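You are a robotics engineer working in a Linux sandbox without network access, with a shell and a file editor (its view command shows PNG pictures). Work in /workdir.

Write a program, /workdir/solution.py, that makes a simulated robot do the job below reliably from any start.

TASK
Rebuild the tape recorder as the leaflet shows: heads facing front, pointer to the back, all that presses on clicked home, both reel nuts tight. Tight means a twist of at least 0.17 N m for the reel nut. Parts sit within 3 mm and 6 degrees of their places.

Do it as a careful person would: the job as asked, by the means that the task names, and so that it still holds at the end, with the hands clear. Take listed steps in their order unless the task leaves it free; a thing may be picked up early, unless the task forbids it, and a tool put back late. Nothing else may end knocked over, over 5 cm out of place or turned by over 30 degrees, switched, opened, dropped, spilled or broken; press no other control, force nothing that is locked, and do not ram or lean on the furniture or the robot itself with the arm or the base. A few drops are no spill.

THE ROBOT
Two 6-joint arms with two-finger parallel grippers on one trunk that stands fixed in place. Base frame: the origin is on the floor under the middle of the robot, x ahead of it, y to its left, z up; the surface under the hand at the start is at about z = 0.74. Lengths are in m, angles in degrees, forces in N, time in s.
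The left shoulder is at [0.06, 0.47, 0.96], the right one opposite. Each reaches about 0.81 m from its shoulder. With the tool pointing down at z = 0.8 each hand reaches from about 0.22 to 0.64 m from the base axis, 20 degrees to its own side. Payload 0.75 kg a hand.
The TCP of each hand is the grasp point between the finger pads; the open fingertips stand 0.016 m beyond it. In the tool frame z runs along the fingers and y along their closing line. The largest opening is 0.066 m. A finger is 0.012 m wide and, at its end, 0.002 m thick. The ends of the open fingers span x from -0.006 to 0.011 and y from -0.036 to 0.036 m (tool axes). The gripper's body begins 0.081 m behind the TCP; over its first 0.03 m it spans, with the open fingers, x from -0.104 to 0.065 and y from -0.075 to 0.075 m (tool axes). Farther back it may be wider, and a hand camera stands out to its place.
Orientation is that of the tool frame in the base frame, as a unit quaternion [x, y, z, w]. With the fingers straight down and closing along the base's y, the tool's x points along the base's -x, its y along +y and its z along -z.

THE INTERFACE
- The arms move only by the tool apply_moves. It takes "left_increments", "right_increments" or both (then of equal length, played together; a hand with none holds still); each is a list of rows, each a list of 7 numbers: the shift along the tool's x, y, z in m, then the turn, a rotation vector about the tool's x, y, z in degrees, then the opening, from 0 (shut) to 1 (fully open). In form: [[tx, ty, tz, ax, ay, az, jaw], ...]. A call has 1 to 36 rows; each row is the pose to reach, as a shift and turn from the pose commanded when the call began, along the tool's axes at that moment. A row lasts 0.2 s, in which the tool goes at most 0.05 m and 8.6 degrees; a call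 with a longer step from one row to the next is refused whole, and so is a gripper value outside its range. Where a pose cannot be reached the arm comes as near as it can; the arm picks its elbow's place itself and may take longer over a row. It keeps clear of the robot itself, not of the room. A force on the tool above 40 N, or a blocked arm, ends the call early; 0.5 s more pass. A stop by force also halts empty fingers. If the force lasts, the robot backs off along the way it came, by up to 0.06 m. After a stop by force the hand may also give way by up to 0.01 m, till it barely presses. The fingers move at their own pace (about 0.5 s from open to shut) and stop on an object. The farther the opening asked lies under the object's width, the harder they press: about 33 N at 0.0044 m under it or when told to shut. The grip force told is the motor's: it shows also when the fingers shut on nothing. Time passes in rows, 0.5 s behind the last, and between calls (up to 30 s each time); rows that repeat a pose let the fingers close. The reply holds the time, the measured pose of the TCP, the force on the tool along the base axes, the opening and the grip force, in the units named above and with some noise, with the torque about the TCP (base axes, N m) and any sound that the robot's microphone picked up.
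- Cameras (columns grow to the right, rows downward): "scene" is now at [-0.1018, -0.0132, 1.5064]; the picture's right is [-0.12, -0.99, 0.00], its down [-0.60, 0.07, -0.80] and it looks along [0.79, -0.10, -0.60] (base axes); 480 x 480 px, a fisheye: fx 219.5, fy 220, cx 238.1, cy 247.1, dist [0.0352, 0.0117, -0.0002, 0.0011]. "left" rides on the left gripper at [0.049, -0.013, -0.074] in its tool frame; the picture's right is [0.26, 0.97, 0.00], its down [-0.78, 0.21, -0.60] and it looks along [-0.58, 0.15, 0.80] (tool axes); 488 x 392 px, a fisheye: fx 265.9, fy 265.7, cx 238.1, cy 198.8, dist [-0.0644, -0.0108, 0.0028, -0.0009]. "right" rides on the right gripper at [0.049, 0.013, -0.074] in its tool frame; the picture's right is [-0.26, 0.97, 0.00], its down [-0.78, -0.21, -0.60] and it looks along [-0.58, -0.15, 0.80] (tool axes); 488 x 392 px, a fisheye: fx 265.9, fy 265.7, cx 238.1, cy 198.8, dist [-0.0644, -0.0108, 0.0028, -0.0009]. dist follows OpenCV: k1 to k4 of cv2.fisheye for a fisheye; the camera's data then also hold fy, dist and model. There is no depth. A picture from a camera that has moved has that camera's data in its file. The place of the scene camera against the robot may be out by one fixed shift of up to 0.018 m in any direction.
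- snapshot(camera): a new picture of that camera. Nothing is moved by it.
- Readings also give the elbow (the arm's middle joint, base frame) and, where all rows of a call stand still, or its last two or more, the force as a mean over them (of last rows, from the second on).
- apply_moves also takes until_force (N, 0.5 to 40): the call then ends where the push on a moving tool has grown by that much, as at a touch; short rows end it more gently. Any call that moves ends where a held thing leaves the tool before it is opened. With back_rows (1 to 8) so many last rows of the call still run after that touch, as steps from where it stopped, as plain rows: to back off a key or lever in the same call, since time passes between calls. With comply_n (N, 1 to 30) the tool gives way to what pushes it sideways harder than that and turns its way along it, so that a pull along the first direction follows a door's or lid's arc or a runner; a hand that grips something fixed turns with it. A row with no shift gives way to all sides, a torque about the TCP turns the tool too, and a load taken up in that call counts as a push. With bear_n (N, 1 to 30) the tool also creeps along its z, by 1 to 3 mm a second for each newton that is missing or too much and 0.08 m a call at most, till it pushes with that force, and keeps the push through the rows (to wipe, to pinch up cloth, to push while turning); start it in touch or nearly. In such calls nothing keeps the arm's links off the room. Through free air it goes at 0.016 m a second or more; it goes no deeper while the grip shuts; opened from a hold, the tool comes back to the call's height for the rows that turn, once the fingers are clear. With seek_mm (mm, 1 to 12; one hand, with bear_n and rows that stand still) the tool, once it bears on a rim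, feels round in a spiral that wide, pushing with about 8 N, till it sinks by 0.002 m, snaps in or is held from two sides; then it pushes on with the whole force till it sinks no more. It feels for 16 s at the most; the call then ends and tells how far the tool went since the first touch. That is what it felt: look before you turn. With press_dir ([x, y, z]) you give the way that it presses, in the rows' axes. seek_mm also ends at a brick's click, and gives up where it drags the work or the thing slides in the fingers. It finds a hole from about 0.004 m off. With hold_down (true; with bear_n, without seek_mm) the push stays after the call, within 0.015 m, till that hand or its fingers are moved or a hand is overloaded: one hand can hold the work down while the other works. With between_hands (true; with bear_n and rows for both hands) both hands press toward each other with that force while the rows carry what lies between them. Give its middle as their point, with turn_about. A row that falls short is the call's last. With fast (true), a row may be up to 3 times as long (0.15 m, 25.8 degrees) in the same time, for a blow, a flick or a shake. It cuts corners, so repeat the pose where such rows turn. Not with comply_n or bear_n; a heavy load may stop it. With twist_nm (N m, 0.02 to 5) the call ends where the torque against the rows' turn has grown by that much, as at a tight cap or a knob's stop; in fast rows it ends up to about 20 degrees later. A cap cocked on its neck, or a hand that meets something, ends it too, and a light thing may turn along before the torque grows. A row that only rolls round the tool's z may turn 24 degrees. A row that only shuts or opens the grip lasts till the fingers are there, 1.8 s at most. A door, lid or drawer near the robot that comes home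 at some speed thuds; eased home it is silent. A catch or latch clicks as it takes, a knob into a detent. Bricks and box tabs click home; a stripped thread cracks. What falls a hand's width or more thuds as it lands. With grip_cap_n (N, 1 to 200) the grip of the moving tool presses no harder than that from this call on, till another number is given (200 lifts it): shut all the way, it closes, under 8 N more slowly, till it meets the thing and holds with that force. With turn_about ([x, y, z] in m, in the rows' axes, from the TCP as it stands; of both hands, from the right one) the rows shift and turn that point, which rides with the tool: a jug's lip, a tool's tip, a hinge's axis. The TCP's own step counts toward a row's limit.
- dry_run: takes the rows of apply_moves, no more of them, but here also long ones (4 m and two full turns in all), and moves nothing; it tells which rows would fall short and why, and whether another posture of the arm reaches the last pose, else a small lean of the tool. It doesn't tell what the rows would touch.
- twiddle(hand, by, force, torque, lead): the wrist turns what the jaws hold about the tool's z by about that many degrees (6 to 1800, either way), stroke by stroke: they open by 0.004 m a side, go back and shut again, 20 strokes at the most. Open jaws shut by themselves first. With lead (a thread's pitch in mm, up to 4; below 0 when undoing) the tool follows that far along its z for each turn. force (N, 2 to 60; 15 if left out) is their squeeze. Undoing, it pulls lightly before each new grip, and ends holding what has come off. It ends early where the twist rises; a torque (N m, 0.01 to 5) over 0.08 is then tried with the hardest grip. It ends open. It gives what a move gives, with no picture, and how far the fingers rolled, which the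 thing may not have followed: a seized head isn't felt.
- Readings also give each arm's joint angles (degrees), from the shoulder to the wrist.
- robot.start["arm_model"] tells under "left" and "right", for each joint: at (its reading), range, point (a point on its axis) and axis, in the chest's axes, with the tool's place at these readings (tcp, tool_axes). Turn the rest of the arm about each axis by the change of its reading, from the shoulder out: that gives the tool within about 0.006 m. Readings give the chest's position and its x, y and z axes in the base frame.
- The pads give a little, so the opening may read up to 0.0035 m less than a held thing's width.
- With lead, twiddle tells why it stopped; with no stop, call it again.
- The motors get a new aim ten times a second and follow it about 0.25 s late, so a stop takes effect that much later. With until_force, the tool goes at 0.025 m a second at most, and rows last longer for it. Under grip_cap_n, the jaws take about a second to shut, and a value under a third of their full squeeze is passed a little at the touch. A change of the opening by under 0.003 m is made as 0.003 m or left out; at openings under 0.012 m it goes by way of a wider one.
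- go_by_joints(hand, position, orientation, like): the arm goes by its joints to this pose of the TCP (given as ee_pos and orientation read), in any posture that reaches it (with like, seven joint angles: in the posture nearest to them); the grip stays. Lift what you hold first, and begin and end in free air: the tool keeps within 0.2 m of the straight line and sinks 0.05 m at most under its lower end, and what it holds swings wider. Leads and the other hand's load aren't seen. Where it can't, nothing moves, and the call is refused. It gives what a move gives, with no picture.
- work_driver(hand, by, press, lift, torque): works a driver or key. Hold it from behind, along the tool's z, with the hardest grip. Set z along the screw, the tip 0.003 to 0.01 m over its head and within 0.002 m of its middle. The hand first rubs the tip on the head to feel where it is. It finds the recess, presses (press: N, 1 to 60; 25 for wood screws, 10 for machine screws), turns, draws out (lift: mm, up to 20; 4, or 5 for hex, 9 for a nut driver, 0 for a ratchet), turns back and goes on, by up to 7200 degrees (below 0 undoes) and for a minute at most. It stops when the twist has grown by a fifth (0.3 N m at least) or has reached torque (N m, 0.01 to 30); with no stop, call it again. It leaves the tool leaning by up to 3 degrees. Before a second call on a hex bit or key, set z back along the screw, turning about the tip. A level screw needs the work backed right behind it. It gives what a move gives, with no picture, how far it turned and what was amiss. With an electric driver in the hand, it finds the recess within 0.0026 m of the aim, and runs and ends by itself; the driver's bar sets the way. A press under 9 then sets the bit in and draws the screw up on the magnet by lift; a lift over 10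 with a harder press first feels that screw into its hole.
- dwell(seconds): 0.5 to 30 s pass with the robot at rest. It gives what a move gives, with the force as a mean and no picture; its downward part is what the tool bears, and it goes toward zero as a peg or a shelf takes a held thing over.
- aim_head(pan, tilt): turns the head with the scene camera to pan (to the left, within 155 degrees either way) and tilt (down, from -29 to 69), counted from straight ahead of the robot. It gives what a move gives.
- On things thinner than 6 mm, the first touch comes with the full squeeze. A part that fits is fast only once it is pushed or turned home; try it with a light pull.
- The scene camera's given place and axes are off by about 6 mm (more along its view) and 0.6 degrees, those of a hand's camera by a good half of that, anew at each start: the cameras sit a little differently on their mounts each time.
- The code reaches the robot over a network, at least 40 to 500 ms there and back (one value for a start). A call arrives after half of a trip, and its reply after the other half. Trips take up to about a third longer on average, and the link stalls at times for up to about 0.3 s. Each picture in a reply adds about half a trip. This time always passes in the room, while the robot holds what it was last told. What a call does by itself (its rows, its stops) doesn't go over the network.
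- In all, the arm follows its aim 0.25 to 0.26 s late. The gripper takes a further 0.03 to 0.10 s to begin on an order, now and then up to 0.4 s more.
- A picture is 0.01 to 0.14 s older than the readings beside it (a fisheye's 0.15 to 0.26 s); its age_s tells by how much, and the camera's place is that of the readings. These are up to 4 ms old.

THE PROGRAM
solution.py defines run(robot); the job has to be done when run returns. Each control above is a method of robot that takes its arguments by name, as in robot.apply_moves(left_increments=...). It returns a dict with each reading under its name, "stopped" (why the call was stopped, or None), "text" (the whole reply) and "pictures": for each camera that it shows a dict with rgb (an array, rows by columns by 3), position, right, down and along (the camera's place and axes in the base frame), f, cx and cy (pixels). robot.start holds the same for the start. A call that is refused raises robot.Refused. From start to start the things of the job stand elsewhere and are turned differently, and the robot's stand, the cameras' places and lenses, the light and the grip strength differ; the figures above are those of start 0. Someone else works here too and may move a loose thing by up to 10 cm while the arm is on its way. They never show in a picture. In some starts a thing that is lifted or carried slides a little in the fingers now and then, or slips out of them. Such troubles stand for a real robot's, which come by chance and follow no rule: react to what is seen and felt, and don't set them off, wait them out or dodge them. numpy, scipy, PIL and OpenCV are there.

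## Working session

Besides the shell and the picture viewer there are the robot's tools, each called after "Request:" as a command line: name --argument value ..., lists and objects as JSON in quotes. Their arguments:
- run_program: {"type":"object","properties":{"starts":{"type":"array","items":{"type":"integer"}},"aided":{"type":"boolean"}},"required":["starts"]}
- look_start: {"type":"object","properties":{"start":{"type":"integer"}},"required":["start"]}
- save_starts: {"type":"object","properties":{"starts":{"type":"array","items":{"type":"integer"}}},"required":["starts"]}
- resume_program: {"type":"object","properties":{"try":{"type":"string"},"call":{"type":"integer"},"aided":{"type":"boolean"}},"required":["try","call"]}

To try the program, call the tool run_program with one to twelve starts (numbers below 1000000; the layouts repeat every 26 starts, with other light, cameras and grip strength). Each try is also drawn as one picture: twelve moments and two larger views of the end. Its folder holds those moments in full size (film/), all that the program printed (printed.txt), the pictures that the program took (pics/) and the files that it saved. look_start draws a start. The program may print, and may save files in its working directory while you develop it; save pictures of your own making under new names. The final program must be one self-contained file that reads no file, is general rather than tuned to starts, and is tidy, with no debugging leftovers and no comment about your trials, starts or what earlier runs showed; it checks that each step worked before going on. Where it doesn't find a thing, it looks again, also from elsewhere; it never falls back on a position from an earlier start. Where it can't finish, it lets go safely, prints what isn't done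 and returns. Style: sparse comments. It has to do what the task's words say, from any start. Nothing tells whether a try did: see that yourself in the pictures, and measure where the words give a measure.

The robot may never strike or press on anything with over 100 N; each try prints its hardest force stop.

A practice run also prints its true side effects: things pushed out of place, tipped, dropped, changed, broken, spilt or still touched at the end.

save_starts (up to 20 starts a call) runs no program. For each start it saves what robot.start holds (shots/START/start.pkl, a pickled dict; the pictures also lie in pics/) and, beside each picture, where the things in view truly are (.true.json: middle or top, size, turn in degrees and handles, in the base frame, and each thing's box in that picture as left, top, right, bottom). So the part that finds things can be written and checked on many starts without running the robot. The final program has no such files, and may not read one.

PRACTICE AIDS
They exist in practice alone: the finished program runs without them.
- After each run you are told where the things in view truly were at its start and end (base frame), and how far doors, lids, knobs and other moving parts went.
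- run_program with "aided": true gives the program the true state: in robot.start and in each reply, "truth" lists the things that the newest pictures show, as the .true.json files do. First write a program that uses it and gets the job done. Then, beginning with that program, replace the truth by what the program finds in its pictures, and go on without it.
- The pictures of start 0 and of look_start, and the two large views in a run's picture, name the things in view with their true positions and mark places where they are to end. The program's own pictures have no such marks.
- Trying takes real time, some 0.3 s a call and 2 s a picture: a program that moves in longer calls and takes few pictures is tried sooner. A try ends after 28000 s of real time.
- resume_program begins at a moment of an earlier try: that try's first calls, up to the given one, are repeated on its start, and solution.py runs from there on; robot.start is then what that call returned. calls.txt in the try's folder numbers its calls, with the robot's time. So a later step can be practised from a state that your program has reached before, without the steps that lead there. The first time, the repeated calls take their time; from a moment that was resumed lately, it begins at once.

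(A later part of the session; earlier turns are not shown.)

```bash
cd /workdir && cat src/detect.py
```

```text
# ---------------------------------------------------------------- finding the parts

def tones(rgb):
    r, g, b = np.moveaxis(np.log(rgb + 10), -1, 0)
    return np.stack([(r + g + b) / 3, r - g, b - (r + g) / 2], -1).astype(np.float32)


# A coat is a paint on a level, a sloping or an upright face.
TONES = (tones(PAINTS[:, None, :3]) - np.outer([0, 0.35, 0.68], X)).reshape(-1, 3).astype(np.float32)
SPREADS = (PAINTS[:, None, [3, 4, 4]] + np.outer([0, 0.4, 1], [0.06, 0.07, 0.04])).reshape(-1, 3).astype(np.float32)
GROUND = (3 * TEAL, 3 * STONE, 3 * CREAM)
STRANGE = 0.5


def coats(eye, rays, placed):
    depth, steep, paint, owner = (a.reshape(rays.shape[:2]) for a in cast(eye, rays.reshape(-1, 3), placed))
    return depth, 3 * paint + np.digitize(steep, (0.2, 0.65)), owner


def surprise(miss, spread):
    return np.minimum(0.5 * ((miss / spread) ** 2).sum(-1) + np.log(spread).sum(-1), STRANGE)


def smooth_ground(tone, inside):
    """The tone of a plain surface without what lies on it."""
    small, inside = tone[::3, ::3], inside[::3, ::3]
    guess = np.median(small[inside], 0) + 0 * small
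    for width, spread in ((16, (0.3, 0.07, 0.07)), (8, (0.22, 0.06, 0.05)), (4, (0.15, 0.05, 0.04)), (3, (0.1, 0.04, 0.03))):
        w = (inside * np.exp(-(((small - guess) / spread) ** 2).sum(-1) ** 2 / 8)).astype(np.float32)
        total = cv2.GaussianBlur(w, (0, 0), width)[..., None]
        guess = (cv2.GaussianBlur(small * w[..., None], (0, 0), width) + 0.02 * guess) / (total + 0.02)
    return cv2.resize(guess.astype(np.float32), None, fx=3, fy=3)[:tone.shape[0], :tone.shape[1]]


def square(n):
    return np.ones((n, n), np.uint8)


class Sight:
    """A located view, compared pixel by pixel with the bare bench."""

    def __init__(self, view, others):
        self.view, self.eye = view, view.T[:3, 3]
        h, w = view.image.shape[:2]
        uv = np.stack(np.meshgrid(np.arange(w), np.arange(h)), -1)
        rays = view.rays(uv).astype(np.float32)
        depth, coat, owner = coats(self.eye, rays, [(BENCH, np.eye(4))] + others + view.carried())
        self.depth, self.drop = depth.astype(np.float32), (depth * rays[..., 2]).astype(np.float16)
        self.known = cv2.erode(((owner == 0) & view.inside(uv, 4)).astype(np.uint8), square(5)) > 0
        self.tone = tones(view.image)
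        self.glare = np.clip((view.image.max(-1, keepdims=True) - 232) / 16, 0, 1).astype(np.float16)
        plain = self.known & np.isin(coat, GROUND)
        self.tone -= np.median((self.tone - TONES[coat])[plain], 0) if plain.any() else 0
        mean, spread = TONES[coat], SPREADS[coat]
        grain = ndimage.gaussian_gradient_magnitude(self.tone[..., 0], 0.8)
        rough = np.zeros((h, w), np.float32)
        for k in GROUND:
            inside = self.known & (coat == k)
            if inside[::3, ::3].sum() > 30:
                mean[inside], spread[inside] = smooth_ground(self.tone, inside)[inside], (0.08, 0.035, 0.03)
                core = cv2.erode(inside.astype(np.uint8), square(9)) > 0
                rough[core] = np.clip(grain[core] / (0.008 + 1.2 * np.median(grain[inside])) - 1.5, 0, 4)
        share = cv2.GaussianBlur(plain[::3, ::3].astype(np.float32), (0, 0), 4) + 0.01
        light = cv2.GaussianBlur((plain * (mean - TONES[coat])[..., 0])[::3, ::3], (0, 0), 4) / share
        light = 0.8 * cv2.resize(light, None, fx=3, fy=3)[:h, :w]
        self.tone[..., 0] -= light
        mean[..., 0] -= light * plain
        rim = cv2.dilate((coat // 3 == WOOD).astype(np.uint8), square(7)) | cv2.morphologyEx(
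            (coat == 3 * TEAL).astype(np.uint8), cv2.MORPH_GRADIENT, square(5)) & cv2.dilate((coat == 3 * STONE).astype(np.uint8), square(5))
        spread = cv2.dilate(spread, square(3))
        miss = np.minimum(self.tone - cv2.erode(mean, square(5)), 0) + np.maximum(self.tone - cv2.dilate(mean, square(5)), 0)
        miss[..., 0] *= np.where(miss[..., 0] < 0, np.clip(spread[..., 0] / 0.3, 0.55, 1), 1)
        self.bare = np.minimum(surprise(miss, spread) + rough, STRANGE)
        self.bare[rim > 0] = np.minimum(self.bare, surprise(self.tone - TONES[3 * WOOD + 1], SPREADS[3 * WOOD + 1]))[rim > 0]
        self.odd = self.known & (np.isin(coat, GROUND) | (coat // 3 == WHITE)) & (self.bare > np.where(plain, -4, -1))

    def window(self, p, radius):
        """The rows and columns round a point."""
        u, v = self.view.project(p)
        r = 1.15 * radius / np.linalg.norm(p - self.eye) * self.view.f[0] + 1
        return np.s_[max(0, int(v - r)):max(0, int(v + r + 2)), max(0, int(u - r)):max(0, int(u + r + 2))]

    def rays(self, window):
        rows, columns = (np.arange(n)[s] for n, s in zip(self.depth.shape, window))
        return self.view.rays(np.stack(np.meshgrid(columns, rows), -1))

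    def coat(self, kind, T, window, hidden=True):
        """The coat that a part would show at each pixel, below 0 where none."""
        depth, coat, _ = coats(self.eye, self.rays(window), [(SHAPES[kind], T)])
        return np.where(depth < self.depth[window] + 0.002, coat, -1) if hidden else coat

    def gain(self, coat, window, light=0.0, trust=1.0):
        """How much better than the bare bench these coats explain each pixel."""
        miss = (self.tone[window] - TONES[coat] - X * light) * (1 - self.glare[window] * np.float32([0.3, 0.7, 0.7]))
        g = self.bare[window] - surprise(miss, SPREADS[coat] * [trust, 1, 1])
        return np.where(self.known[window] & (coat >= 0), np.maximum(g, -5), 0).astype(np.float32)

    def worth(self, kind, T):
        """The evidence for a part, summed over its square millimetres."""
        middle = apply(T, MIDDLES[kind])
        window = self.window(middle, RADII[kind])
        coat = self.coat(kind, T, window)
        if not (coat >= 0).any():
            return 0.0
        light = np.clip(np.median((self.tone[window] - TONES[coat])[coat >= 0, 0]), -0.45, 0.45)
        return self.gain(coat, window, light, 0.8).sum() * self.pixel(middle) ** 2

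    def pixel(self, p):
        return np.linalg.norm(p - self.eye) / self.view.f[0] / MM

    def shows(self, p, radius=0.008):
        """The share of the surroundings of a point that is in plain sight."""
        if not self.view.inside(self.view.project(p), 6):
            return 0.0
        window = self.window(p, radius)
        return float((self.known[window] & (self.depth[window] > np.linalg.norm(p - self.eye) - 0.03)).mean())

    def explain(self, kind, T):
        """Leave out the pixels of a part that has been found."""
        if self.view.inside(self.view.project(apply(T, MIDDLES[kind])), -60):
            window = self.window(apply(T, MIDDLES[kind]), RADII[kind] + 0.008)
            if self.odd[window].size:
                shown = (coats(self.eye, self.rays(window), [(BULKS[kind], T)])[2] >= 0).astype(np.uint8)
                self.known[window] &= shown == 0
                self.odd[window] &= cv2.dilate(shown, square(9)) == 0

    def seeds(self):
        """The middles and areas (mm2) of the patches that nothing explains."""
        odd = self.odd.astype(np.uint8)
        odd = cv2.morphologyEx(cv2.morphologyEx(odd, cv2.MORPH_CLOSE, square(5)), cv2.MORPH_OPEN, square(5))
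        _, labels, stats, middles = cv2.connectedComponentsWithStats(odd)
        found = []
        for k in range(1, len(stats)):
            ray = self.view.rays(middles[k])
            level = self.eye[2] + float(np.median(self.drop[(labels == k) & (self.depth < 2)]))
            p = self.eye + ray * (level + 0.006 - self.eye[2]) / ray[2]
            found.append((p, stats[k, 4] * self.pixel(p) ** 2))
        return found


FLOOR = Relief([(BENCH, np.eye(4))])
SYMMETRIC = ('pinch roller', 'guide roller')
SPINS = {'knob': (12, 360), 'cover': (12, 180), **dict.fromkeys(HEADS, (12, 360)), **dict.fromkeys(REELS, (4, 120))}


def floor_near(p, radius):
    """The heights of the bench round a point."""
    return FLOOR.height(p + np.vstack([ring(0, 0, r, 0, 12) for r in (0, radius / 2, radius)]), 0)


def outward(p):
    """The heading down from the mat's edge that is nearest to a point, and the distance to that edge."""
    d = np.array([MAT[0] - p[0] / MM, p[0] / MM - MAT[1], MAT[2] - p[1] / MM, p[1] / MM - MAT[3]])
    return (np.pi, 0, -np.pi / 2, np.pi / 2)[d.argmax()], d.max() * MM


def rests(kind, p, level):
    """The ways in which a part may rest near p, each with the play of its tilt in degrees."""
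    n, span = SPINS.get(kind, (1, 0))
    spins = [about_z(span * DEG * i / n) for i in range(n)]
    heading, distance = outward(p)
    # A roller looks alike from both ends; one that has toppled off the mat points away from it.
    headings = [about_z(heading + a * DEG) for a in (range(-75, 90, 30) if kind in SYMMETRIC else range(0, 360, 30))]
    if 0 < level < 20:
        return [(R, 5 if kind in HEADS else 0.5) for R in spins] if kind in HEADS + REELS else []
    if kind in HEADS:
        sides = [turn(X * a * np.pi / 2) for a in (1, -1, 2)] + [about_y(a * np.pi / 2) for a in (1, -1)]
        return [(H @ R, 1) for H in headings for R in sides]
    found = [(R, 0.5) for R in spins]
    if kind in ('cap', 'knob', 'nut', 'platform'):
        found.append((about_y(np.pi), 0.5))
    if RADII[kind] < 0.02:
        found += [(H @ about_y(np.pi / 2), 3) for H in headings]
    if level < 0 and distance < RADII[kind]:
        tilts = (28, 40) if RADII[kind] < 0.02 else (14, 22) if kind == 'platform' else (8, 15)
        found += [(turn(about_z(heading)[:, 1] * a * DEG) @ R, 8) for a in tilts for R in spins[::2]]
    return found


def resting(kind, R, level, eye, ray):
    """The pose on a level that has the part's middle on the ray."""
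    low = 0 if kind in HEADS and R[2, 2] > 0.9 else (POINTS[kind] @ R[2]).min()
    if kind == 'knob' and abs(R[2, 2]) < 0.1:
        low += 0.0024
    middle = R @ MIDDLES[kind]
    return pose(eye + ray * (level * MM - low + middle[2] - eye[2]) / ray[2] - middle, R)


def guesses(sight, seed, kind):
    """Poses of a part near the seed, best first, with their worth and their play."""
    ray, found = unit(seed - sight.eye), []
    for level in (TABLE, 0, RACK, DECK):
        p = sight.eye + ray * (level * MM + 0.006 - sight.eye[2]) / ray[2]
        if np.abs(floor_near(p, 0.016) / MM - level).min() > 1:
            continue
        inner, outer = sight.window(p, RADII[kind] + 0.002), sight.window(p, 1.7 * RADII[kind] + 0.004)
        if sight.odd[outer].sum() * sight.pixel(p) ** 2 < 0.15 * (RADII[kind] / MM) ** 2:
            continue
        corner = np.array([outer[1].start - inner[1].start, outer[0].start - inner[0].start])
        gains = {}
        for R, play in rests(kind, p, level):
            coat, total = sight.coat(kind, resting(kind, R, level, sight.eye, ray), inner, False), 0
            for k in np.unique(coat[coat >= 0]):
                if k not in gains:
                    gains[k] = sight.gain(k, outer)
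                total = total + cv2.matchTemplate(gains[k], (coat == k).astype(np.float32), cv2.TM_CCORR)
            if gains and np.ndim(total):
                _, worth, _, shift = cv2.minMaxLoc(total)
                T = resting(kind, R, level, sight.eye, sight.view.rays(sight.view.project(p) + corner + shift))
                if np.abs(floor_near(apply(T, MIDDLES[kind]), 0.004 + (play > 4) * RADII[kind]) / MM - level).min() < 1:
                    found.append((worth * sight.pixel(p) ** 2, T, play))
    return sorted(found, key=lambda g: -g[0])


def fit_part(views, kind, T, stiffness, others, reach=7, keen=False, home=None):
    """The pose that lays a part's edges on the pictures, and those edges."""
    centred = pose(MIDDLES[kind])
    home, T = (T if home is None else home) @ centred, T @ centred
    while True:
        edges = [Edges(v, [(SHAPES[kind], T @ inv(centred))], others + v.carried(), reach, 2.0, keen) for v in views]
        d, _ = best_nudge(edges, T[:3, 3], stiffness, gap(T, home), reach * np.array([0.5, 0.35, 0.25]))
        for e in edges:
            e.offset = e.offset - (e.slopes(T[:3, 3]) @ d)[:, None]
        T = nudged(T, d)
        if reach <= 3:
            return T @ inv(centred), edges
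        reach = max(3, int(reach * 0.65))


DRAWS = np.random.default_rng(0).normal(size=(4000, 6)) * np.linspace(0, 3, 4000)[:, None]


def track(view, kind, T, stiffness, others):
    """The pose of a part that is thought to be near T, and the share of its edges that the view bears out."""
    middle, reach = pose(MIDDLES[kind]), 22
    edges = Edges(view, [(SHAPES[kind], T)], others + view.carried(), reach, 2.0, True)
    if edges.weight.sum() < 5:
        return T, 0.0
    nudges = DRAWS @ np.linalg.cholesky(np.linalg.inv(stiffness)).T
    near = np.pad(ndimage.grey_dilation(edges.strength, structure=[[-0.75, -0.2, 0, -0.2, -0.75]]), ((0, 0), (1, 1)))
    moved = np.clip(nudges @ edges.slopes((T @ middle)[:3, 3]).T + reach + 1.5, 0, 2 * reach + 2).astype(int)
    shares = near[np.arange(len(near)), moved] @ edges.weight / edges.weight.sum()
    unlikely = 0.06 * np.log1p((DRAWS ** 2).sum(1) / 6)
    fits = []
    for _ in range(3):
        k = (shares - unlikely).argmax()
        shares[np.abs(moved - moved[k]).mean(1) < 2] = 0
        guess = nudged(T @ middle, nudges[k]) @ inv(middle)
        found, (e,) = fit_part([view], kind, guess, stiffness, others, 4, True, T)
        d = gap(T @ middle, found @ middle)
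        share = e.support() / max(e.weight.sum(), 8)
        fits.append((share - 0.06 * np.log1p(d @ stiffness @ d / 6), found, share))
    return max(fits, key=lambda f: f[0])[1:]


def weigh(sights, kind, T, play):
    """Fit a guess to all the sights; gives its evidence and its pose."""
    stiffness = spring((3, 3, 0.2 + 0.2 * play), (play, play, 10))
    views, guess = [s.view for s in sights], T
    if RADII[kind] > 0.04:
        T, _ = fit_part(views, kind, T, stiffness / 4, [(BENCH, np.eye(4))], 18)
    T, edges = fit_part(views, kind, T, stiffness, [(BENCH, np.eye(4))])
    lines = [(e.support(0.8) - 0.45 * e.weight.sum()) * 3 * s.pixel(T[:3, 3]) for e, s in zip(edges, sights)]
    evidence = np.mean([s.worth(kind, T) for s in sights]) + 15 * np.mean(lines)
    # Shadows and stains have no sharp outline.
    share = sum(e.support(0.8) for e in edges) / (sum(e.weight.sum() for e in edges) + 1e-9)
    evidence = min(evidence, evidence * np.clip((share - 0.22) / 0.1, 0, 1))
    middle, R = apply(T, MIDDLES[kind]), T[:3, :3]
    if play < 4:
        R, middle[2] = turn(np.cross(R @ guess[2, :3], Z)) @ R, apply(guess, MIDDLES[kind])[2]
    elif play > 6:
        R = turn(np.cross(R[:, 2], Z)) @ R if R[2, 2] > 0.997 else R
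        under = (POINTS[kind] - MIDDLES[kind]) * np.linspace([0, 0, 1], 1, 12)[:, None] @ R.T + middle
        middle[2] += (FLOOR.height(under, 0).clip(max=0) - under[..., 2]).max()
    STAT[evidence] = [(e.support(0.8), e.weight.sum(), s.worth(kind, T), s.pixel(T[:3, 3])) for e, s in zip(edges, sights)]  #D
    return evidence, pose(middle - R @ MIDDLES[kind], R)


STAT = {}  #D


def identify(sights, seed, kinds):
    """For each kind that may lie at the seed, its best poses with their evidence."""
    rough = {kind: guesses(sights[0], seed, kind) for kind in kinds}
    top = max([g[0][0] for g in rough.values() if g], default=0)
    found = []
    for kind, options in rough.items():
        tried = []
        for worth, T, play in options:
            if worth < max(0.7 * top - 500, 0.8 * options[0][0] - 200, -200) or len(tried) > 5:
                break
            if kind in HEADS + REELS + ('cover',) or sum(angle(T[:3, 2], a) < 0.2 for a in tried) < 1 + (kind == 'knob'):
                tried.append(T[:3, 2])
                found.append((*weigh(sights, kind, T, play), kind))
    return sorted(found, key=lambda f: -f[0])


def best_sights(sights, p, n=4):
    """The sights that show a point best, from different directions."""
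    merit = np.array([s.shows(p) ** 2 / s.pixel(p) ** 2 for s in sights])
    rays, chosen = unit(p - np.array([s.eye for s in sights])), []
    while len(chosen) < n and merit.max() > (0.3 if chosen else 0.1):
        chosen.append(sights[merit.argmax()])
        merit = merit * (1 - np.exp(-((rays - rays[merit.argmax()]) ** 2).sum(1) / 0.05))
    return chosen


class Part:
    """A loose thing: what it may be, and what it is taken for."""

    def __init__(self, options):
        self.options, self.inspected = options, False
        self.evidence, self.T, self.kind = options[0]

    @property
    def tilt(self):
        return angle(self.T[:3, 2], Z)

    @property
    def plausible(self):
        return self.evidence > 250 + 0.8 * (RADII[self.kind] / MM) ** 2

    @property
    def lead(self):
        """By what share its evidence beats that of any other kind or way of lying."""
        def differs(T, kind):
            alike = np.diag(self.T[:3, :3].T @ T[:3, :3])
            return kind != self.kind or (abs(alike[2]) if kind in SYMMETRIC else alike[2]) < 0.93 or (kind in HEADS and alike[0] < 0.9)
        return 1 - max([w for w, T, kind in self.options if differs(T, kind)], default=0) / self.evidence

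    @property
    def middle(self):
        return apply(self.T, MIDDLES[self.kind])

    @property
    def placed(self):
        return SHAPES[self.kind], self.T

    @property
    def level(self):
        return np.abs(self.T[2, :3]).max() > 0.9995

    def put(self, T):
        self.T, self.options = T, [(self.evidence, T, self.kind)]


def overlap(a, b):
    """Whether the middle of one part lies within the other."""
    def within(part, p):
        p = apply(inv(part.T), p)
        return any((s.normals[:-2] @ p < s.offsets[:-2] + 0.004).all() and abs(p[2] - s.middle[2]) < 0.02 for s in BULKS[part.kind])
    return within(a, b.middle) or within(b, a.middle)


def examine(sights, p, kinds):
    """Identify what lies at p, and again from its middle if that is elsewhere."""
    options, seeds = [], []
    while sights and len(seeds) < 3 and all(np.linalg.norm(p - seed) > 0.005 for seed in seeds):
        seeds.append(p)
        options = sorted(options + identify(sights, p, kinds), key=lambda o: -o[0])
        p = Part(options).middle if options and options[0][0] > 0 else p
    return [o for o in options if overlap(Part(options), Part([o]))]


def find_parts(sights, wanted, known, hints, admits):
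    """The wanted parts that the sights show beside the known ones, at the hints or at any other admitted place."""
    for sight in sights:
        for part in known:
            sight.explain(part.kind, part.T)
    found, tried, hints, seeds = [], [], list(hints), None
    missing = Counter(wanted) - Counter(part.kind for part in known)
    while hints or missing and (not known or Counter(wanted) - Counter(part.kind for part in known + found)):
        if not hints and seeds is None:
            seeds = sorted(((area ** 0.3 / s.pixel(p) * s.shows(p), *p) for s in sights for p, area in s.seeds()
                            if area > 45 and s.pixel(p) < 1.4 and p[0] < 0.26 and admits(p)), reverse=True)
        kinds = sorted(set(wanted if hints else missing))
        fresh = hints or [np.array(p) for merit, *p in seeds if merit > 1 and all(np.linalg.norm(p - q) > 0.012 for q in tried)]
        if not fresh:
            break
        p = fresh.pop(0)
        options = examine(best_sights(sights, p), p, kinds)
        part = options and Part(options)
        if part and part.plausible and admits(part.middle) and not any(overlap(part, other) for other in known + found):
            found.append(part)
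            seeds = None
            for s in sights:
                s.explain(part.kind, part.T)
        else:
            tried.append(p)
    return found


def sort_out(parts, wanted):
    """Share the wanted kinds out among the parts; gives those that got one."""
    worth = np.array([[max([w for w, _, k in part.options if k == kind], default=0) / part.options[0][0] ** 0.5
                       for kind in wanted] for part in parts]).reshape(len(parts), len(wanted))
    chosen = []
    for i, j in zip(*optimize.linear_sum_assignment(-np.maximum(worth, 0))):
        if worth[i, j] > 5:
            parts[i].evidence, parts[i].T, parts[i].kind = next(o for o in parts[i].options if o[2] == wanted[j])
            chosen.append(parts[i])
    return chosen


def find_leaflet(views):
    """The pose of the leaflet, by its bright border against what lies behind."""
    t = np.linspace(0.03, 0.97, 32)[:, None]
    rim = np.vstack([a + (b - a) * t for a, b in zip(SHEET, np.roll(SHEET, -1, 0))])
    inward = np.repeat(unit(np.roll(SHEET, -2, 0) - np.roll(SHEET, -1, 0)), len(t), 0)
    maps = []
    for view in views:
        h, w = view.image.shape[:2]
        uv = np.stack(np.meshgrid(np.arange(0, w, 4), np.arange(0, h, 4)), -1)
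        depth, _, owner = coats(view.T[:3, 3], view.rays(uv), [(BENCH[:2], np.eye(4))] + view.carried())
        hidden = cv2.resize(cv2.dilate((owner >= 0).astype(np.uint8), square(3)), (w, h)) > 0
        maps.append(np.where(hidden, np.nan, cv2.GaussianBlur(tones(view.image)[..., 0], (0, 0), 1)))
    best = np.array([0.24, 0, 0])
    for span, n, width in (((0.08, 0.08, 0.32), (17, 17, 17), 0.008), ((0.01, 0.01, 0.04), (9, 9, 9), 0.004)):
        grid = np.stack(np.meshgrid(*[np.linspace(-s, s, k) for s, k in zip(span, n)]), -1).reshape(-1, 3) + best
        frames = np.array([pose([x, y, TABLE * MM], about_z(a)) for x, y, a in grid])
        points = np.stack([rim + inward * width, rim - inward * width]) @ np.swapaxes(frames[:, None, :3, :3], -1, -2)
        score = 0
        for view, light in zip(views, maps):
            uv = view.project(points + frames[:, None, None, :3, 3])
            seen = view.inside(uv)
            u, v = np.moveaxis((uv * seen[..., None]).round().astype(int), -1, 0)
            value = np.where(seen, light[v, u], np.nan)
            score = score + np.nansum(np.clip(value[:, 0] - value[:, 1], -0.15, 0.2), 1)
        best = grid[score.argmax()]
    return frames[score.argmax()]
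```

```bash
cd /workdir && cat src/models.py src/grips.py src/plan.py
```

```text
# ---------------------------------------------------------------- the bench, in mm

# The bench frame has its origin on the mat under the middle of the deck, x away from the robot.
DECK = 68.0
TABLE = -11.6
MAT = (-197.7, 138.0, -388.5, 388.5)
BLOCK, RACK = 9.7, 9.6
HEAD_X, HEAD_Y = -49.0, (38.0, 8.0, -22.0)
COVER_AT = (-52.0, 8.0)
POSTS = ((-30.0, 116.0), (-30.0, -116.0), (-68.0, -80.0))
SHAFT = (-86.1, 112.0)
STANDS = ((65.5, 318.0), (65.5, -318.0))
SLOTS = ((-53.0, 252.5), (-53.0, 290.5), (-53.0, 328.5))
SPINDLES = ((52.2, 68.0), (52.2, -68.0))


def recorder():
    d = DECK
    s = [box(-110, 110, -140, 140, d - 1, d, CREAM), box(-115, 115, -145, 145, 3, d - 1, DARK, trust=0),
         box(-63.9, -39.5, -35.2, 51.1, d, d + BLOCK, GREY),
         box(-106, -80.3, -16.5, 32.5, d, d + 4.5, DARK), box(-103.3, -83, -14.1, 30.1, d + 4.5, d + 4.8, WHITE),
         round_bar(-49.4, -80, 5.8, d, d + 5.8, DARK), round_bar(-49.4, -80, 2.6, d, d + 27.7, STEEL),
         Solid(ring(*SHAFT, 7.1, d, 6), ring(*SHAFT, 7.1, d + 2.9, 6), BRASS), round_bar(*SHAFT, 2.9, d, d + 12.6, BRASS)]
    for y, paint in zip(HEAD_Y, (DARK, RED, BLUE)):
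        s += [round_bar(HEAD_X, y + k, 1.6, d + BLOCK, d + BLOCK + 0.03, BLACK) for k in (-4.5, 4.5)]
        s.append(box(-69.9, -66.1, y - 8, y + 8, d, d + 0.03, paint))
    steps = [(p, 3.8, 23, 2.9, 35.2) for p in SPINDLES] + [(p, 5.8, 12.2, 2.9, 33.9) for p in POSTS]
    steps += [((COVER_AT[0], COVER_AT[1] + k), 4.7, 18.7, 2.4, 26.9) for k in (-52.1, 52.1)]
    for p, r0, z0, r1, z1 in steps:
        s += [round_bar(*p, r0, d, d + z0, STEEL), round_bar(*p, r1, d + z0, d + z1, STEEL)]
    return s + [round_bar(*p, 9.9, d, d + 0.8, DARK) for p in SPINDLES]


BENCH = recorder() + [
    box(*MAT, TABLE, 0, WOOD, top=TEAL), box(-233, 460, -598, 598, -40, TABLE, WOOD, top=STONE, trust=0),
    box(-195.2, -178.9, -42.3, 42.3, 0, 0.05, WHITE), box(-66.3, -42.1, 238.5, 343, 0, RACK, WHITE, trust=0.3)]
BENCH += [round_bar(*p, 15, 0, 9, WHITE, trust=0) for p in STANDS]

SHEET = np.array([(0, -208, 0), (0, 208, 0), (140, 208, 272), (140, -208, 272)]) * MM
LEAFLET = [box(14 * i - 3, 150, -213, 213, 0, 27.6 * i + 22, WHITE) for i in range(11)]


def finger(s):
    """The finger on the tool's side s, with the gripper shut."""
    def section(z, x0, x1, y0, y1):
        return [(x0, s * y0, z), (x1, s * y0, z), (x1, s * y1, z), (x0, s * y1, z)]
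    tip, waist = section(16, -0.65, 9.24, -0.11, 1.67), section(-37.9, -20.31, 19.7, 5.4, 25.72)
    lobe = [ring(17.96, -49.5, 9.88, s * y, 20)[:, [0, 2, 1]] for y in (7.3, 26.58)]
    return [Solid(tip, waist, BLACK), Solid(waist, section(-55.9, -26.88, 21, 7.24, 27.7), BLACK),
            Solid(*lobe, BLACK, trust=0.5),
            Solid(section(-55.9, -26, 25, 8, 27), section(-85, -26, 25, 9, 27), BLACK, trust=0)]


FINGERS = (finger(1), finger(-1))
JAW = 0.066


def fingers(opening):
    return [(FINGERS[0], pose([0, opening / 2, 0])), (FINGERS[1], pose([0, -opening / 2, 0]))]


# ---------------------------------------------------------------- the parts, in mm, standing as they do when fitted

def spot(r, z, paint):
    return round_bar(0, 0, r, z - 0.03, z + 0.03, paint)


def head(paint):
    bulge = prism([(-8.6 - 3.5 * (1 - t * t), 7.5 * t) for t in np.linspace(-1, 1, 7)], 0.7, 16.5, STEEL)
    pins = [round_bar(0, y, 1.2, -9, 0, BRASS, n=8, trust=0.5) for y in (-4.5, 4.5)]
    return [box(-8.6, 6.1, -7.7, 7.7, 0, 17.6, paint), bulge] + pins


def reel(paint):
    def sector(r0, r1, a0, a1, z):
        return prism([(r * np.cos(a), r * np.sin(a)) for r, a in ((r0, a0), (r1, a0), (r1, a1), (r0, a1))], z, z + 0.6, paint)
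    s = [round_bar(0, 0, 21.9, 0, 10.5, paint, n=32), spot(5.3, 10.5, BLACK)]
    for z in (0, 9.9):
        s += [sector(44.3, 51.1, a * DEG, (a + 12) * DEG, z) for a in range(0, 360, 12)]
        s += [sector(20, 47, (a - 17.6) * DEG, (a + 17.6) * DEG, z) for a in (0, 120, 240)]
    return s


SHAPES = {
    'black head': head(DARK), 'red head': head(RED), 'blue head': head(BLUE),
    'cover': [box(-18.7, 18.7, -62, 62, 13, 15, DARK), box(-18.7, -16.7, -62, 62, 0, 13, DARK),
              box(16.7, 18.7, -62, 62, 0, 13, DARK), box(-3.1, 3.1, -56, 56, 15, 15.3, WHITE)],
    'pinch roller': [round_bar(0, 0, 13, 0, 13.7, DARK), round_bar(0, 0, 6.5, -0.03, 13.73, BRASS),
                     round_bar(0, 0, 3.7, -0.06, 13.76, BLACK)],
    'guide roller': [round_bar(0, 0, 9.75, z, z + 1.6, STEEL) for z in (0, 12.2)]
    + [round_bar(0, 0, 7.8, 1.6, 12.2, STEEL), round_bar(0, 0, 3.6, -0.03, 13.83, BLACK)],
    'cap': [round_bar(0, 0, 7.35, 0, 9.9, CREAM), spot(3.2, 0, GREY)],
    'knob': [round_bar(0, 0, 13.4, 0, 1.8, DARK), round_bar(0, 0, 11, 1.8, 17.1, DARK),
             spot(3.3, 0, BLACK), box(0.5, 11.3, -0.9, 0.9, 2.5, 17.4, WHITE)],
    'platform': [round_bar(0, 0, 26.1, 0, 10, STEEL), round_bar(0, 0, 25.7, 10, 12.3, DARK),
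                 spot(4.25, 12.3, BLACK)],
    'red reel': reel(RED) + [round_bar(0, 0, 28, 0.6, 9.9, TAPE, n=32)], 'silver reel': reel(STEEL),
    'nut': [round_bar(0, 0, 12.2, 4.2, 13.9, DARK), round_bar(0, 0, 7.5, 0, 4.2, DARK, trust=0.3),
            spot(3.25, 13.9, BLACK)]}
HEADS, REELS = ('black head', 'red head', 'blue head'), ('red reel', 'silver reel')
BULKS = {**SHAPES, **dict.fromkeys(REELS, [round_bar(0, 0, 51.1, 0, 10.5, STEEL)])}
POINTS = {kind: np.vstack([s.points for s in solids]) for kind, solids in SHAPES.items()}
MIDDLES = {kind: solids[0].middle * [1, 1, 0] + Z * POINTS[kind][:, 2].max() / 2 for kind, solids in SHAPES.items()}
MIDDLES['red reel'] = MIDDLES['silver reel']
RADII = {kind: np.linalg.norm(POINTS[kind] - MIDDLES[kind], axis=1).max() for kind in SHAPES}


def seat(p, z):
    return pose(np.array([*p, DECK + z]) * MM)


# The leaflet's order: the kind, its seats, how far above its seat it meets its post (mm), and whether it clicks home.
STEPS = [(kind, [seat((HEAD_X, y), BLOCK)], 9.0, True) for kind, y in zip(HEADS, HEAD_Y)] + [
    ('cover', [seat(COVER_AT, 17.7)], 9.2, True),
    ('pinch roller', [seat(POSTS[2], 12.2)], 21.7, False),
    ('guide roller', [seat(p, 12.2) for p in POSTS[:2]], 21.7, False),
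    ('cap', [seat(p, 26.4) for p in POSTS], 7.5, True),
    ('knob', [seat(SHAFT, 3.2)], 9.4, True),
    ('platform', [seat(p, 1.3) for p in SPINDLES], 33.9, False),
    ('red reel', [seat(SPINDLES[0], 13.4)], 21.8, False),
    ('silver reel', [seat(SPINDLES[1], 13.4)], 21.8, False),
    ('nut', [seat(p, 30.7) for p in SPINDLES], 4.5, False)]
# A nut's seat is the start of its thread.
THREAD, PITCH = 6 * MM, 1 * MM


# ---------------------------------------------------------------- choosing grips

# Where the fingers can take each kind: heading (degrees), middle and width (mm).
HOLDS = {
    **dict.fromkeys(HEADS, [(a, (-1.2, 0, 10.5), 15.4) for a in (0, 180)] + [(a, (-3, 0, 10.5), 18.2) for a in (90, 270)]),
    'cover': [(a, (0, 0, 7.5), 37.4) for a in (90, 270)], 'pinch roller': [(0, (0, 0, 7), 26)],
    'guide roller': [(0, (0, 0, 7), 19.5)], 'cap': [(0, (0, 0, 6), 14.7)], 'knob': [(0, (0, 0, 9.5), 22)],
    'platform': [(0, (0, 0, 6.5), 52.2)], 'nut': [(0, (0, 0, 9), 24.4)],
    **{kind: [(a + b, (*ring(0, 0, 2.5, 0, 1, a * DEG)[0, :2], 6), width) for a in (0, 120, 240) for b in (0, 180)]
       for kind, width in zip(REELS, (56, 43.8))}}
ROUND = [kind for kind in HOLDS if len(HOLDS[kind]) == 1]
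PICK_GAP, DROP_GAP = 0.011, 0.007
REGRIP_COST = 2.0


def spins(n, first=0.0):
    return np.array([pose(R=about_z(first + 2 * np.pi * i / n)) for i in range(n)])


def grips_of(kind, cramped):
    """Tool poses in the part's frame, the widths that they hold and their cost; off-centre ones too if cramped."""
    holds = [(about_z(a * DEG), middle, width, 0) for a, middle, width in HOLDS[kind]]
    if RADII[kind] < 0.025:
        low, high = POINTS[kind][:, 2].min() / MM, POINTS[kind][:, 2].max() / MM
        holds.append((turn(X * np.pi / 2), (0, 0, (low + high) / 2), high - low, 1.0))
    elif kind == 'cover' and cramped:
        holds += [(R @ turn(X * a * DEG), (0, 0, 9), width, 2.0) for R, _, width, _ in holds for a in (14, -14)]
    offsets = [(0, 0, 0)] + cramped * [(x, 0, z) for x, z in ((0, 3), (3.5, 0), (-3.5, 0), (3.5, 3), (-3.5, 3))]
    leans = [facing(0, a * DEG) for a in range(-180, 180, 5)]
    table = [(pose(np.array(middle) * MM - R @ L @ (PAD + np.array(d) * MM), R @ L), width * MM, cost + 0.25 * np.linalg.norm(d))
             for R, middle, width, cost in holds for d in offsets for L in leans]
    return [np.array(column) for column in zip(*table)]


def handling(arm, frames, grips, widths, relief, slack):
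    """The cost of holding a part at each of these poses by each grip."""
    upward = frames[:, None, 2:3, :3] @ grips[:, :3, :3]
    i, j = np.nonzero((upward[..., 0, 2] < -0.15) & (np.abs(upward[..., 0, 1]) < 0.65))
    tools = frames[i] @ grips[j]
    cost = posture_cost(arm, tools) + (np.arccos(-tools[:, 2, 2].clip(-1, 1)) / (45 * DEG)) ** 2 + 8 * tools[:, 2, 1] ** 2
    cost += 1.5 * (1 + tools[:, 2, :3] @ arm.gaze) ** 2
    for width in np.unique(widths):
        live = np.isfinite(cost) & (widths[j] == width)
        cost[live] += room_cost(relief, tools[live], min(width + slack, JAW))
    table = np.full(upward.shape[:2], np.inf)
    table[i, j] = cost
    return table


def free_spots(kind, relief, between):
    """Level places where a part can be put down; `between` is the y that both arms reach equally."""
    grid = np.stack(np.meshgrid(np.arange(-0.17, 0.125, 0.01), np.arange(-0.36, 0.365, 0.01), [0]), -1).reshape(-1, 3)
    around = grid[:, None] + np.vstack([ring(0, 0, r, 0, 24) for r in np.linspace(0, min(RADII[kind], 0.027) + 0.012, 8)])
    heights = relief.height(around, 1)
    grid[:, 2] = heights.max(1)
    grid = grid[np.ptp(heights, axis=1) < 0.0002]
    wishes = [(-0.155, between + d, 0) for d in (0, 0.07, -0.07)]
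    wishes += [(x, s * y, 0) for x, y in ((-0.13, 0.22), (-0.02, 0.21), (-0.12, 0.32)) for s in (1, -1)]
    if kind in HEADS:
        wishes += [(x, y, DECK * MM) for x, y in ((-0.09, 0.06), (-0.09, -0.045), (0.005, 0.118), (0.005, -0.118))]
    spots = []
    for wish in wishes:
        level = grid[np.abs(grid[:, 2] - wish[2]) < 0.0002]
        if len(level):
            spots.append(level[np.linalg.norm(level - wish, axis=1).argmin()])
    return np.unique(spots, axis=0)


def layovers(kind, spots, relief):
    """Poses in which a part can be left, as groups of equivalent frames."""
    if kind in HEADS:
        ways = [[S[:3, :3] @ turn(X * a * DEG)] for a in (90, -90, 180) for S in spins(24)]
    elif kind not in ROUND:
        ways = [[S[:3, :3]] for S in spins(24)]
    else:
        ways = [spins(24)[:, :3, :3]]
        if RADII[kind] < 0.02:
            ways += [S[:3, :3] @ about_y(np.pi / 2) @ spins(4)[:, :3, :3] for S in spins(12)]
    groups = [[resting(kind, R, p[2] / MM, p, Z) for R in way] for p in spots for way in ways]
    if RADII[kind] > 0.03:
        sole = POINTS[kind] * [1.08, 1.08, 0]
        sole = (sole[::3, None] + (sole[None, ::5] - sole[::3, None]) * np.linspace(0, 1, 9)[:, None, None, None]).reshape(-1, 3)
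        groups = [g for g in groups if np.ptp(relief.height(apply(g[0], sole), 1)) < 0.0002]
    return np.array([T for g in groups for T in g]).reshape(-1, 4, 4), np.cumsum([0] + [len(g) for g in groups])[:-1]


def unoriented(kind, frames):
    """The knob has to stand before its pointer can be read."""
    return (kind == 'knob') & (frames[..., 2, 2] < 0.65)


def best_stroke(arms, frame, relief, whim):
    """The arm, the first grip and the angle of a long and easy clockwise turn of the nut at this frame."""
    grips, widths, extra = grips_of('nut', False)
    steep = (extra == 0) & (grips[:, 2, 2] < -0.5)
    grips, turns, strokes = grips[steep], spins(36)[::-1], []
    for arm in arms:
        cost = handling(arm, frame @ turns, grips, widths[steep], relief, 0.008) + whim((1, len(grips)))
        worst = cost
        for n in range(1, 13):
            worst = np.maximum(worst, np.roll(cost, -n, 0))
            i, g = np.unravel_index(worst.argmin(), worst.shape)
            strokes.append((np.log(n) - 0.35 * worst[i, g], arm, turns[i] @ grips[g], n * 10 * DEG))
    merit, *stroke = max(strokes, key=lambda s: s[0])
    if not np.isfinite(merit):
        raise Trouble('no hand can turn the nut')
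    print('   stroke', stroke[0].name, describe(frame @ stroke[1]), 'span', stroke[2] / DEG, 'merit %.2f' % merit)  #D
    return stroke


def plan_move(arms, part, seats, relief, between, whim, cramped=False):
    """The next pick and place toward one of the seats: arm, grasp, release, width, and whether it ends seated."""
    kind, T = part.kind, part.T
    grips, widths, extra = grips_of(kind, cramped)
    turns = spins(24, np.arctan2(T[2, 1], T[2, 0])) if kind in ROUND else spins(1)
    here = T @ turns
    ends = turns if kind == 'knob' else spins(1 if kind in HEADS else 2 if kind == 'cover' else 24)
    there = np.concatenate([seat @ ends for seat in seats])
    start = np.array([handling(arm, here, grips, widths, relief, DROP_GAP if cramped else PICK_GAP) for arm in arms]) + extra
    start += whim((2, 1, len(grips)))
    used = (extra < 0.1) | np.isfinite(start).any((0, 1))
    grips, widths, extra, start = grips[used], widths[used], extra[used], start[..., used]
    goal = np.array([handling(arm, there, grips, widths, relief, DROP_GAP) for arm in arms]) + 2 * extra
    goal += whim((2, 1, len(grips))) + 1.5 * (1 + grips[:, 2, 2])
    direct = start + (goal if kind == 'knob' else goal.min(1, keepdims=True))
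    a, k, g = np.unravel_index(direct.argmin(), direct.shape)
    cost = np.inf if unoriented(kind, T) else direct.min()
    move = arms[a], here[k] @ grips[g], there[k if kind == 'knob' else goal[a, :, g].argmin()] @ grips[g], widths[g], True
    if cost > REGRIP_COST + goal.min() + start.min():
        frames, first = layovers(kind, free_spots(kind, relief, between), relief)
        if len(first):
            each = np.array([handling(arm, frames, grips, widths, relief, PICK_GAP) for arm in arms])
            rest = np.minimum.reduceat(each, first, axis=1) + whim((1, len(first), 1))
            onward = goal.min(1, keepdims=True) + np.where(unoriented(kind, frames[first]), np.inf, 0)[:, None]
            for _ in range(3):
                value = REGRIP_COST + (rest + onward + extra).min((0, 2))
                onward = np.minimum(onward, (rest + value[:, None]).min(1, keepdims=True))
            total = start.min(1)[:, None] + rest + value[:, None]
            if total.min() < cost:
                cost = total.min()
                a, n, g = np.unravel_index(total.argmin(), total.shape)
                frame = frames[first[n] + each[a, first[n]:np.r_[first, len(frames)][n + 1], g].argmin()]
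                move = arms[a], here[start[a, :, g].argmin()] @ grips[g], frame @ grips[g], widths[g], False
    if np.isfinite(cost):
        print('   plan %s cost %.1f %s %s w %.0f' % (kind, cost, move[0].name, 'SEAT' if move[4] else 'rest', move[3] / MM), describe(move[1]), '->', describe(move[2]), 'cramped' * cramped)  #D
        return (*move, DROP_GAP if cramped else PICK_GAP)
    if cramped:
        raise Trouble('no hand can take the %s to its place' % kind)
    return plan_move(arms, part, seats, relief, between, whim, True)


# ---------------------------------------------------------------- room for the hand

PAD = np.array([4.3, 0, 13.5]) * MM
DOWN = np.diag([-1.0, 1, -1])


def facing(heading, lean=0.0):
    """Tool axes: fingers down, leaning forward along the heading, the camera behind them."""
    return about_z(heading) @ about_y(-lean) @ DOWN


def hull_points(a, b, step):
    """Points on the skin between two rectangles (z, x0, x1, y0, y1), in mm."""
    points = []
    for t in np.linspace(0, 1, int(abs(a[0] - b[0]) / step) + 2):
        z, x0, x1, y0, y1 = np.array(a) + (np.array(b) - a) * t
        x, y = np.meshgrid(np.linspace(x0, x1, int((x1 - x0) / step) + 2), np.linspace(y0, y1, int((y1 - y0) / step) + 2))
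        skin = np.ones(x.shape, bool)
        skin[1:-1, 1:-1] = t == 0
        points.append(np.c_[x[skin], y[skin], np.full(skin.sum(), z)])
    return np.vstack(points) * MM


TIP_POINTS = hull_points((16, -0.6, 9.2, 0, 1.7), (0, -6.5, 12.3, 1.6, 8.8), 3.5)
SHANK_POINTS = np.vstack([hull_points((-4, -8, 13, 2, 10.6), (-38, -20.3, 19.7, 5.4, 25.7), 6),
                          hull_points((-40, -21, 28, 6, 27), (-70, -28, 28, 7, 28), 9)])
BODY_POINTS = np.vstack([hull_points((-70, 43, 65, -26, 26), (-92, 43, 65, -26, 26), 9),
                         hull_points((-75, -26, 20, -75, 75), (-102, -26, 20, -75, 75), 12),
                         hull_points((-97, -105, -30, -23, 23), (-135, -105, -30, -23, 23), 12),
                         hull_points((-135, -40, 40, -35, 35), (-230, -40, 40, -35, 35), 24)])


def both_sides(points, opening):
    points = points + [0, opening / 2, 0]
    return np.vstack([points, points * [1, -1, 1]])


class Relief:
    """The height of all that stands on the table, per millimetre, widened by three margins."""

    corner, size = np.array([-0.42, -0.64]), (800, 1280)

    def __init__(self, placed):
        z = np.full(self.size, TABLE * MM, np.float32)
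        for p in sorted((apply(T, s.points) for solids, T in placed for s in solids), key=lambda p: p[:, 2].max()):
            cells = ((p[:, :2] - self.corner) / MM).round().astype(np.int32)[:, ::-1]
            cv2.fillConvexPoly(z, cv2.convexHull(np.ascontiguousarray(cells)), float(p[:, 2].max()))
        self.maps = [cv2.dilate(z, cv2.getStructuringElement(cv2.MORPH_ELLIPSE, (k, k))) for k in (3, 9)]
        self.maps.append(cv2.dilate(z, np.ones((25, 25), np.uint8)))

    def height(self, points, margin):
        i = np.clip(((points[..., :2] - self.corner) / MM + 0.5).astype(int), 0, np.array(self.size) - 1)
        return self.maps[margin][i[..., 0], i[..., 1]]

    def room(self, tools, points, margin):
        """For each tool pose, the least height of these tool points over the relief."""
        if tools.ndim == 3 and len(tools) > 200:
            return np.concatenate([self.room(half, points, margin) for half in np.array_split(tools, 2)])
        p = points @ np.swapaxes(tools[..., :3, :3], -1, -2) + tools[..., None, :3, 3]
        return (p[..., 2] - self.height(p, margin)).min(-1)


def posture_cost(arm, tools):
    """What it costs the arm to stand at these poses; infinite where it can't, or can't rise from them."""
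    q = arm.joints(tools)
    above = tools.copy()
    above[..., 2, 3] += 0.04
    free = np.minimum(q - JOINT_LOW, JOINT_HIGH - q) / DEG
    cost = np.clip(1 - free / [15, 16, 24, 15, 17, 12], 0, 1) ** 2 @ [1, 1.5, 2.2, 1, 1.3, 0.8] + 0.1 * q[..., 3] ** 2 + 0.03 * q[..., 5] ** 2
    return np.where((free > 0).all(-1) & arm.reaches(above, 3 * DEG), cost, np.inf)


def room_cost(relief, tools, opening):
    """What it costs to have the hand at these poses for lack of room; infinite where it would hit something."""
    tips, shanks = both_sides(TIP_POINTS, opening), both_sides(SHANK_POINTS, opening)
    cost = np.where(relief.room(tools, tips, 0) > -0.0003, 0.0, np.inf)
    for points, margin, least, ample, price in (
            (shanks, 0, 0.001, 0.001, 0), (BODY_POINTS, 0, 0.003, 0.016, 0.6), (BODY_POINTS, 1, -1, 0.008, 2.5),
            (np.vstack([tips, shanks]), 1, -1, 0, 0.6), (BODY_POINTS, 2, -1, 0.008, 0.6)):
        live = np.isfinite(cost)
        room = relief.room(tools[live], points, margin)
        cost[live] += np.where(room < least, np.inf, price * np.clip((ample - room) / 0.008, 0, 1))
    return cost


def paced(path, tools, step):
    """Joint readings at even steps along a path, easing in and out."""
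    length = np.maximum(np.linalg.norm(np.diff(tools[:, :3, 3], axis=0), axis=1) / step,
                        np.abs(np.diff(path, axis=0)).max(1) / (6.5 * DEG))
    s = np.r_[0, np.cumsum(length + 1e-6)]
    speed = np.minimum(1, 0.35 * np.minimum(np.arange(1, int(s[-1]) + 5), np.arange(int(s[-1]) + 4, 0, -1)))
    at = np.cumsum(speed) * s[-1] / speed.sum()
    return np.stack([np.interp(at, s, path[:, j]) for j in range(6)], 1)


def route(arm, goal, relief, outline, step, margin=0.014):
    """Joint readings to the goal: straight up, over all that is in the way, and straight down."""
    def rise(T):
        lift = np.clip(margin - relief.room(T, outline, 2), 0, 0.12)
        tools = np.array([shifted(T, Z * h) for h in np.linspace(0, lift, int(lift / 0.005) + 1)])
        return arm.joints(tools[:max(1, np.cumprod(arm.reaches(tools, 8 * DEG)).sum())])
    up, down = rise(arm.place(arm.q)), rise(nudged(goal, -arm.drift))
    if np.isnan(down).any():
        raise Trouble('the %s hand cannot reach its goal' % arm.name)
    up[0] = arm.q
    n = int(np.abs(down[-1] - up[-1]).max() / DEG) + 2
    cruise = np.linspace(up[-1], down[-1], n)
    way = np.cumsum(np.linalg.norm(np.diff([arm.place(q)[:3, 3] for q in [cruise[0], *cruise]], axis=0), axis=1))
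    ramp, lift = 2 * np.maximum(np.abs(way - way[:, None]) - 0.02, 0), np.zeros(n)
    for _ in range(25):
        raised = cruise - np.outer(lift, np.eye(6)[1])
        short = margin - 0.004 - relief.room(np.array([arm.place(q) for q in raised]), outline, 2)
        if short.max() < 0:
            break
        lift = (lift + np.where(short > 0, np.clip(short, 0.008, 0.03), 0) - ramp).max(1)
    path = np.vstack([up, raised, down[::-1]])
    return paced(path, np.array([arm.place(q) for q in path]), step)
```

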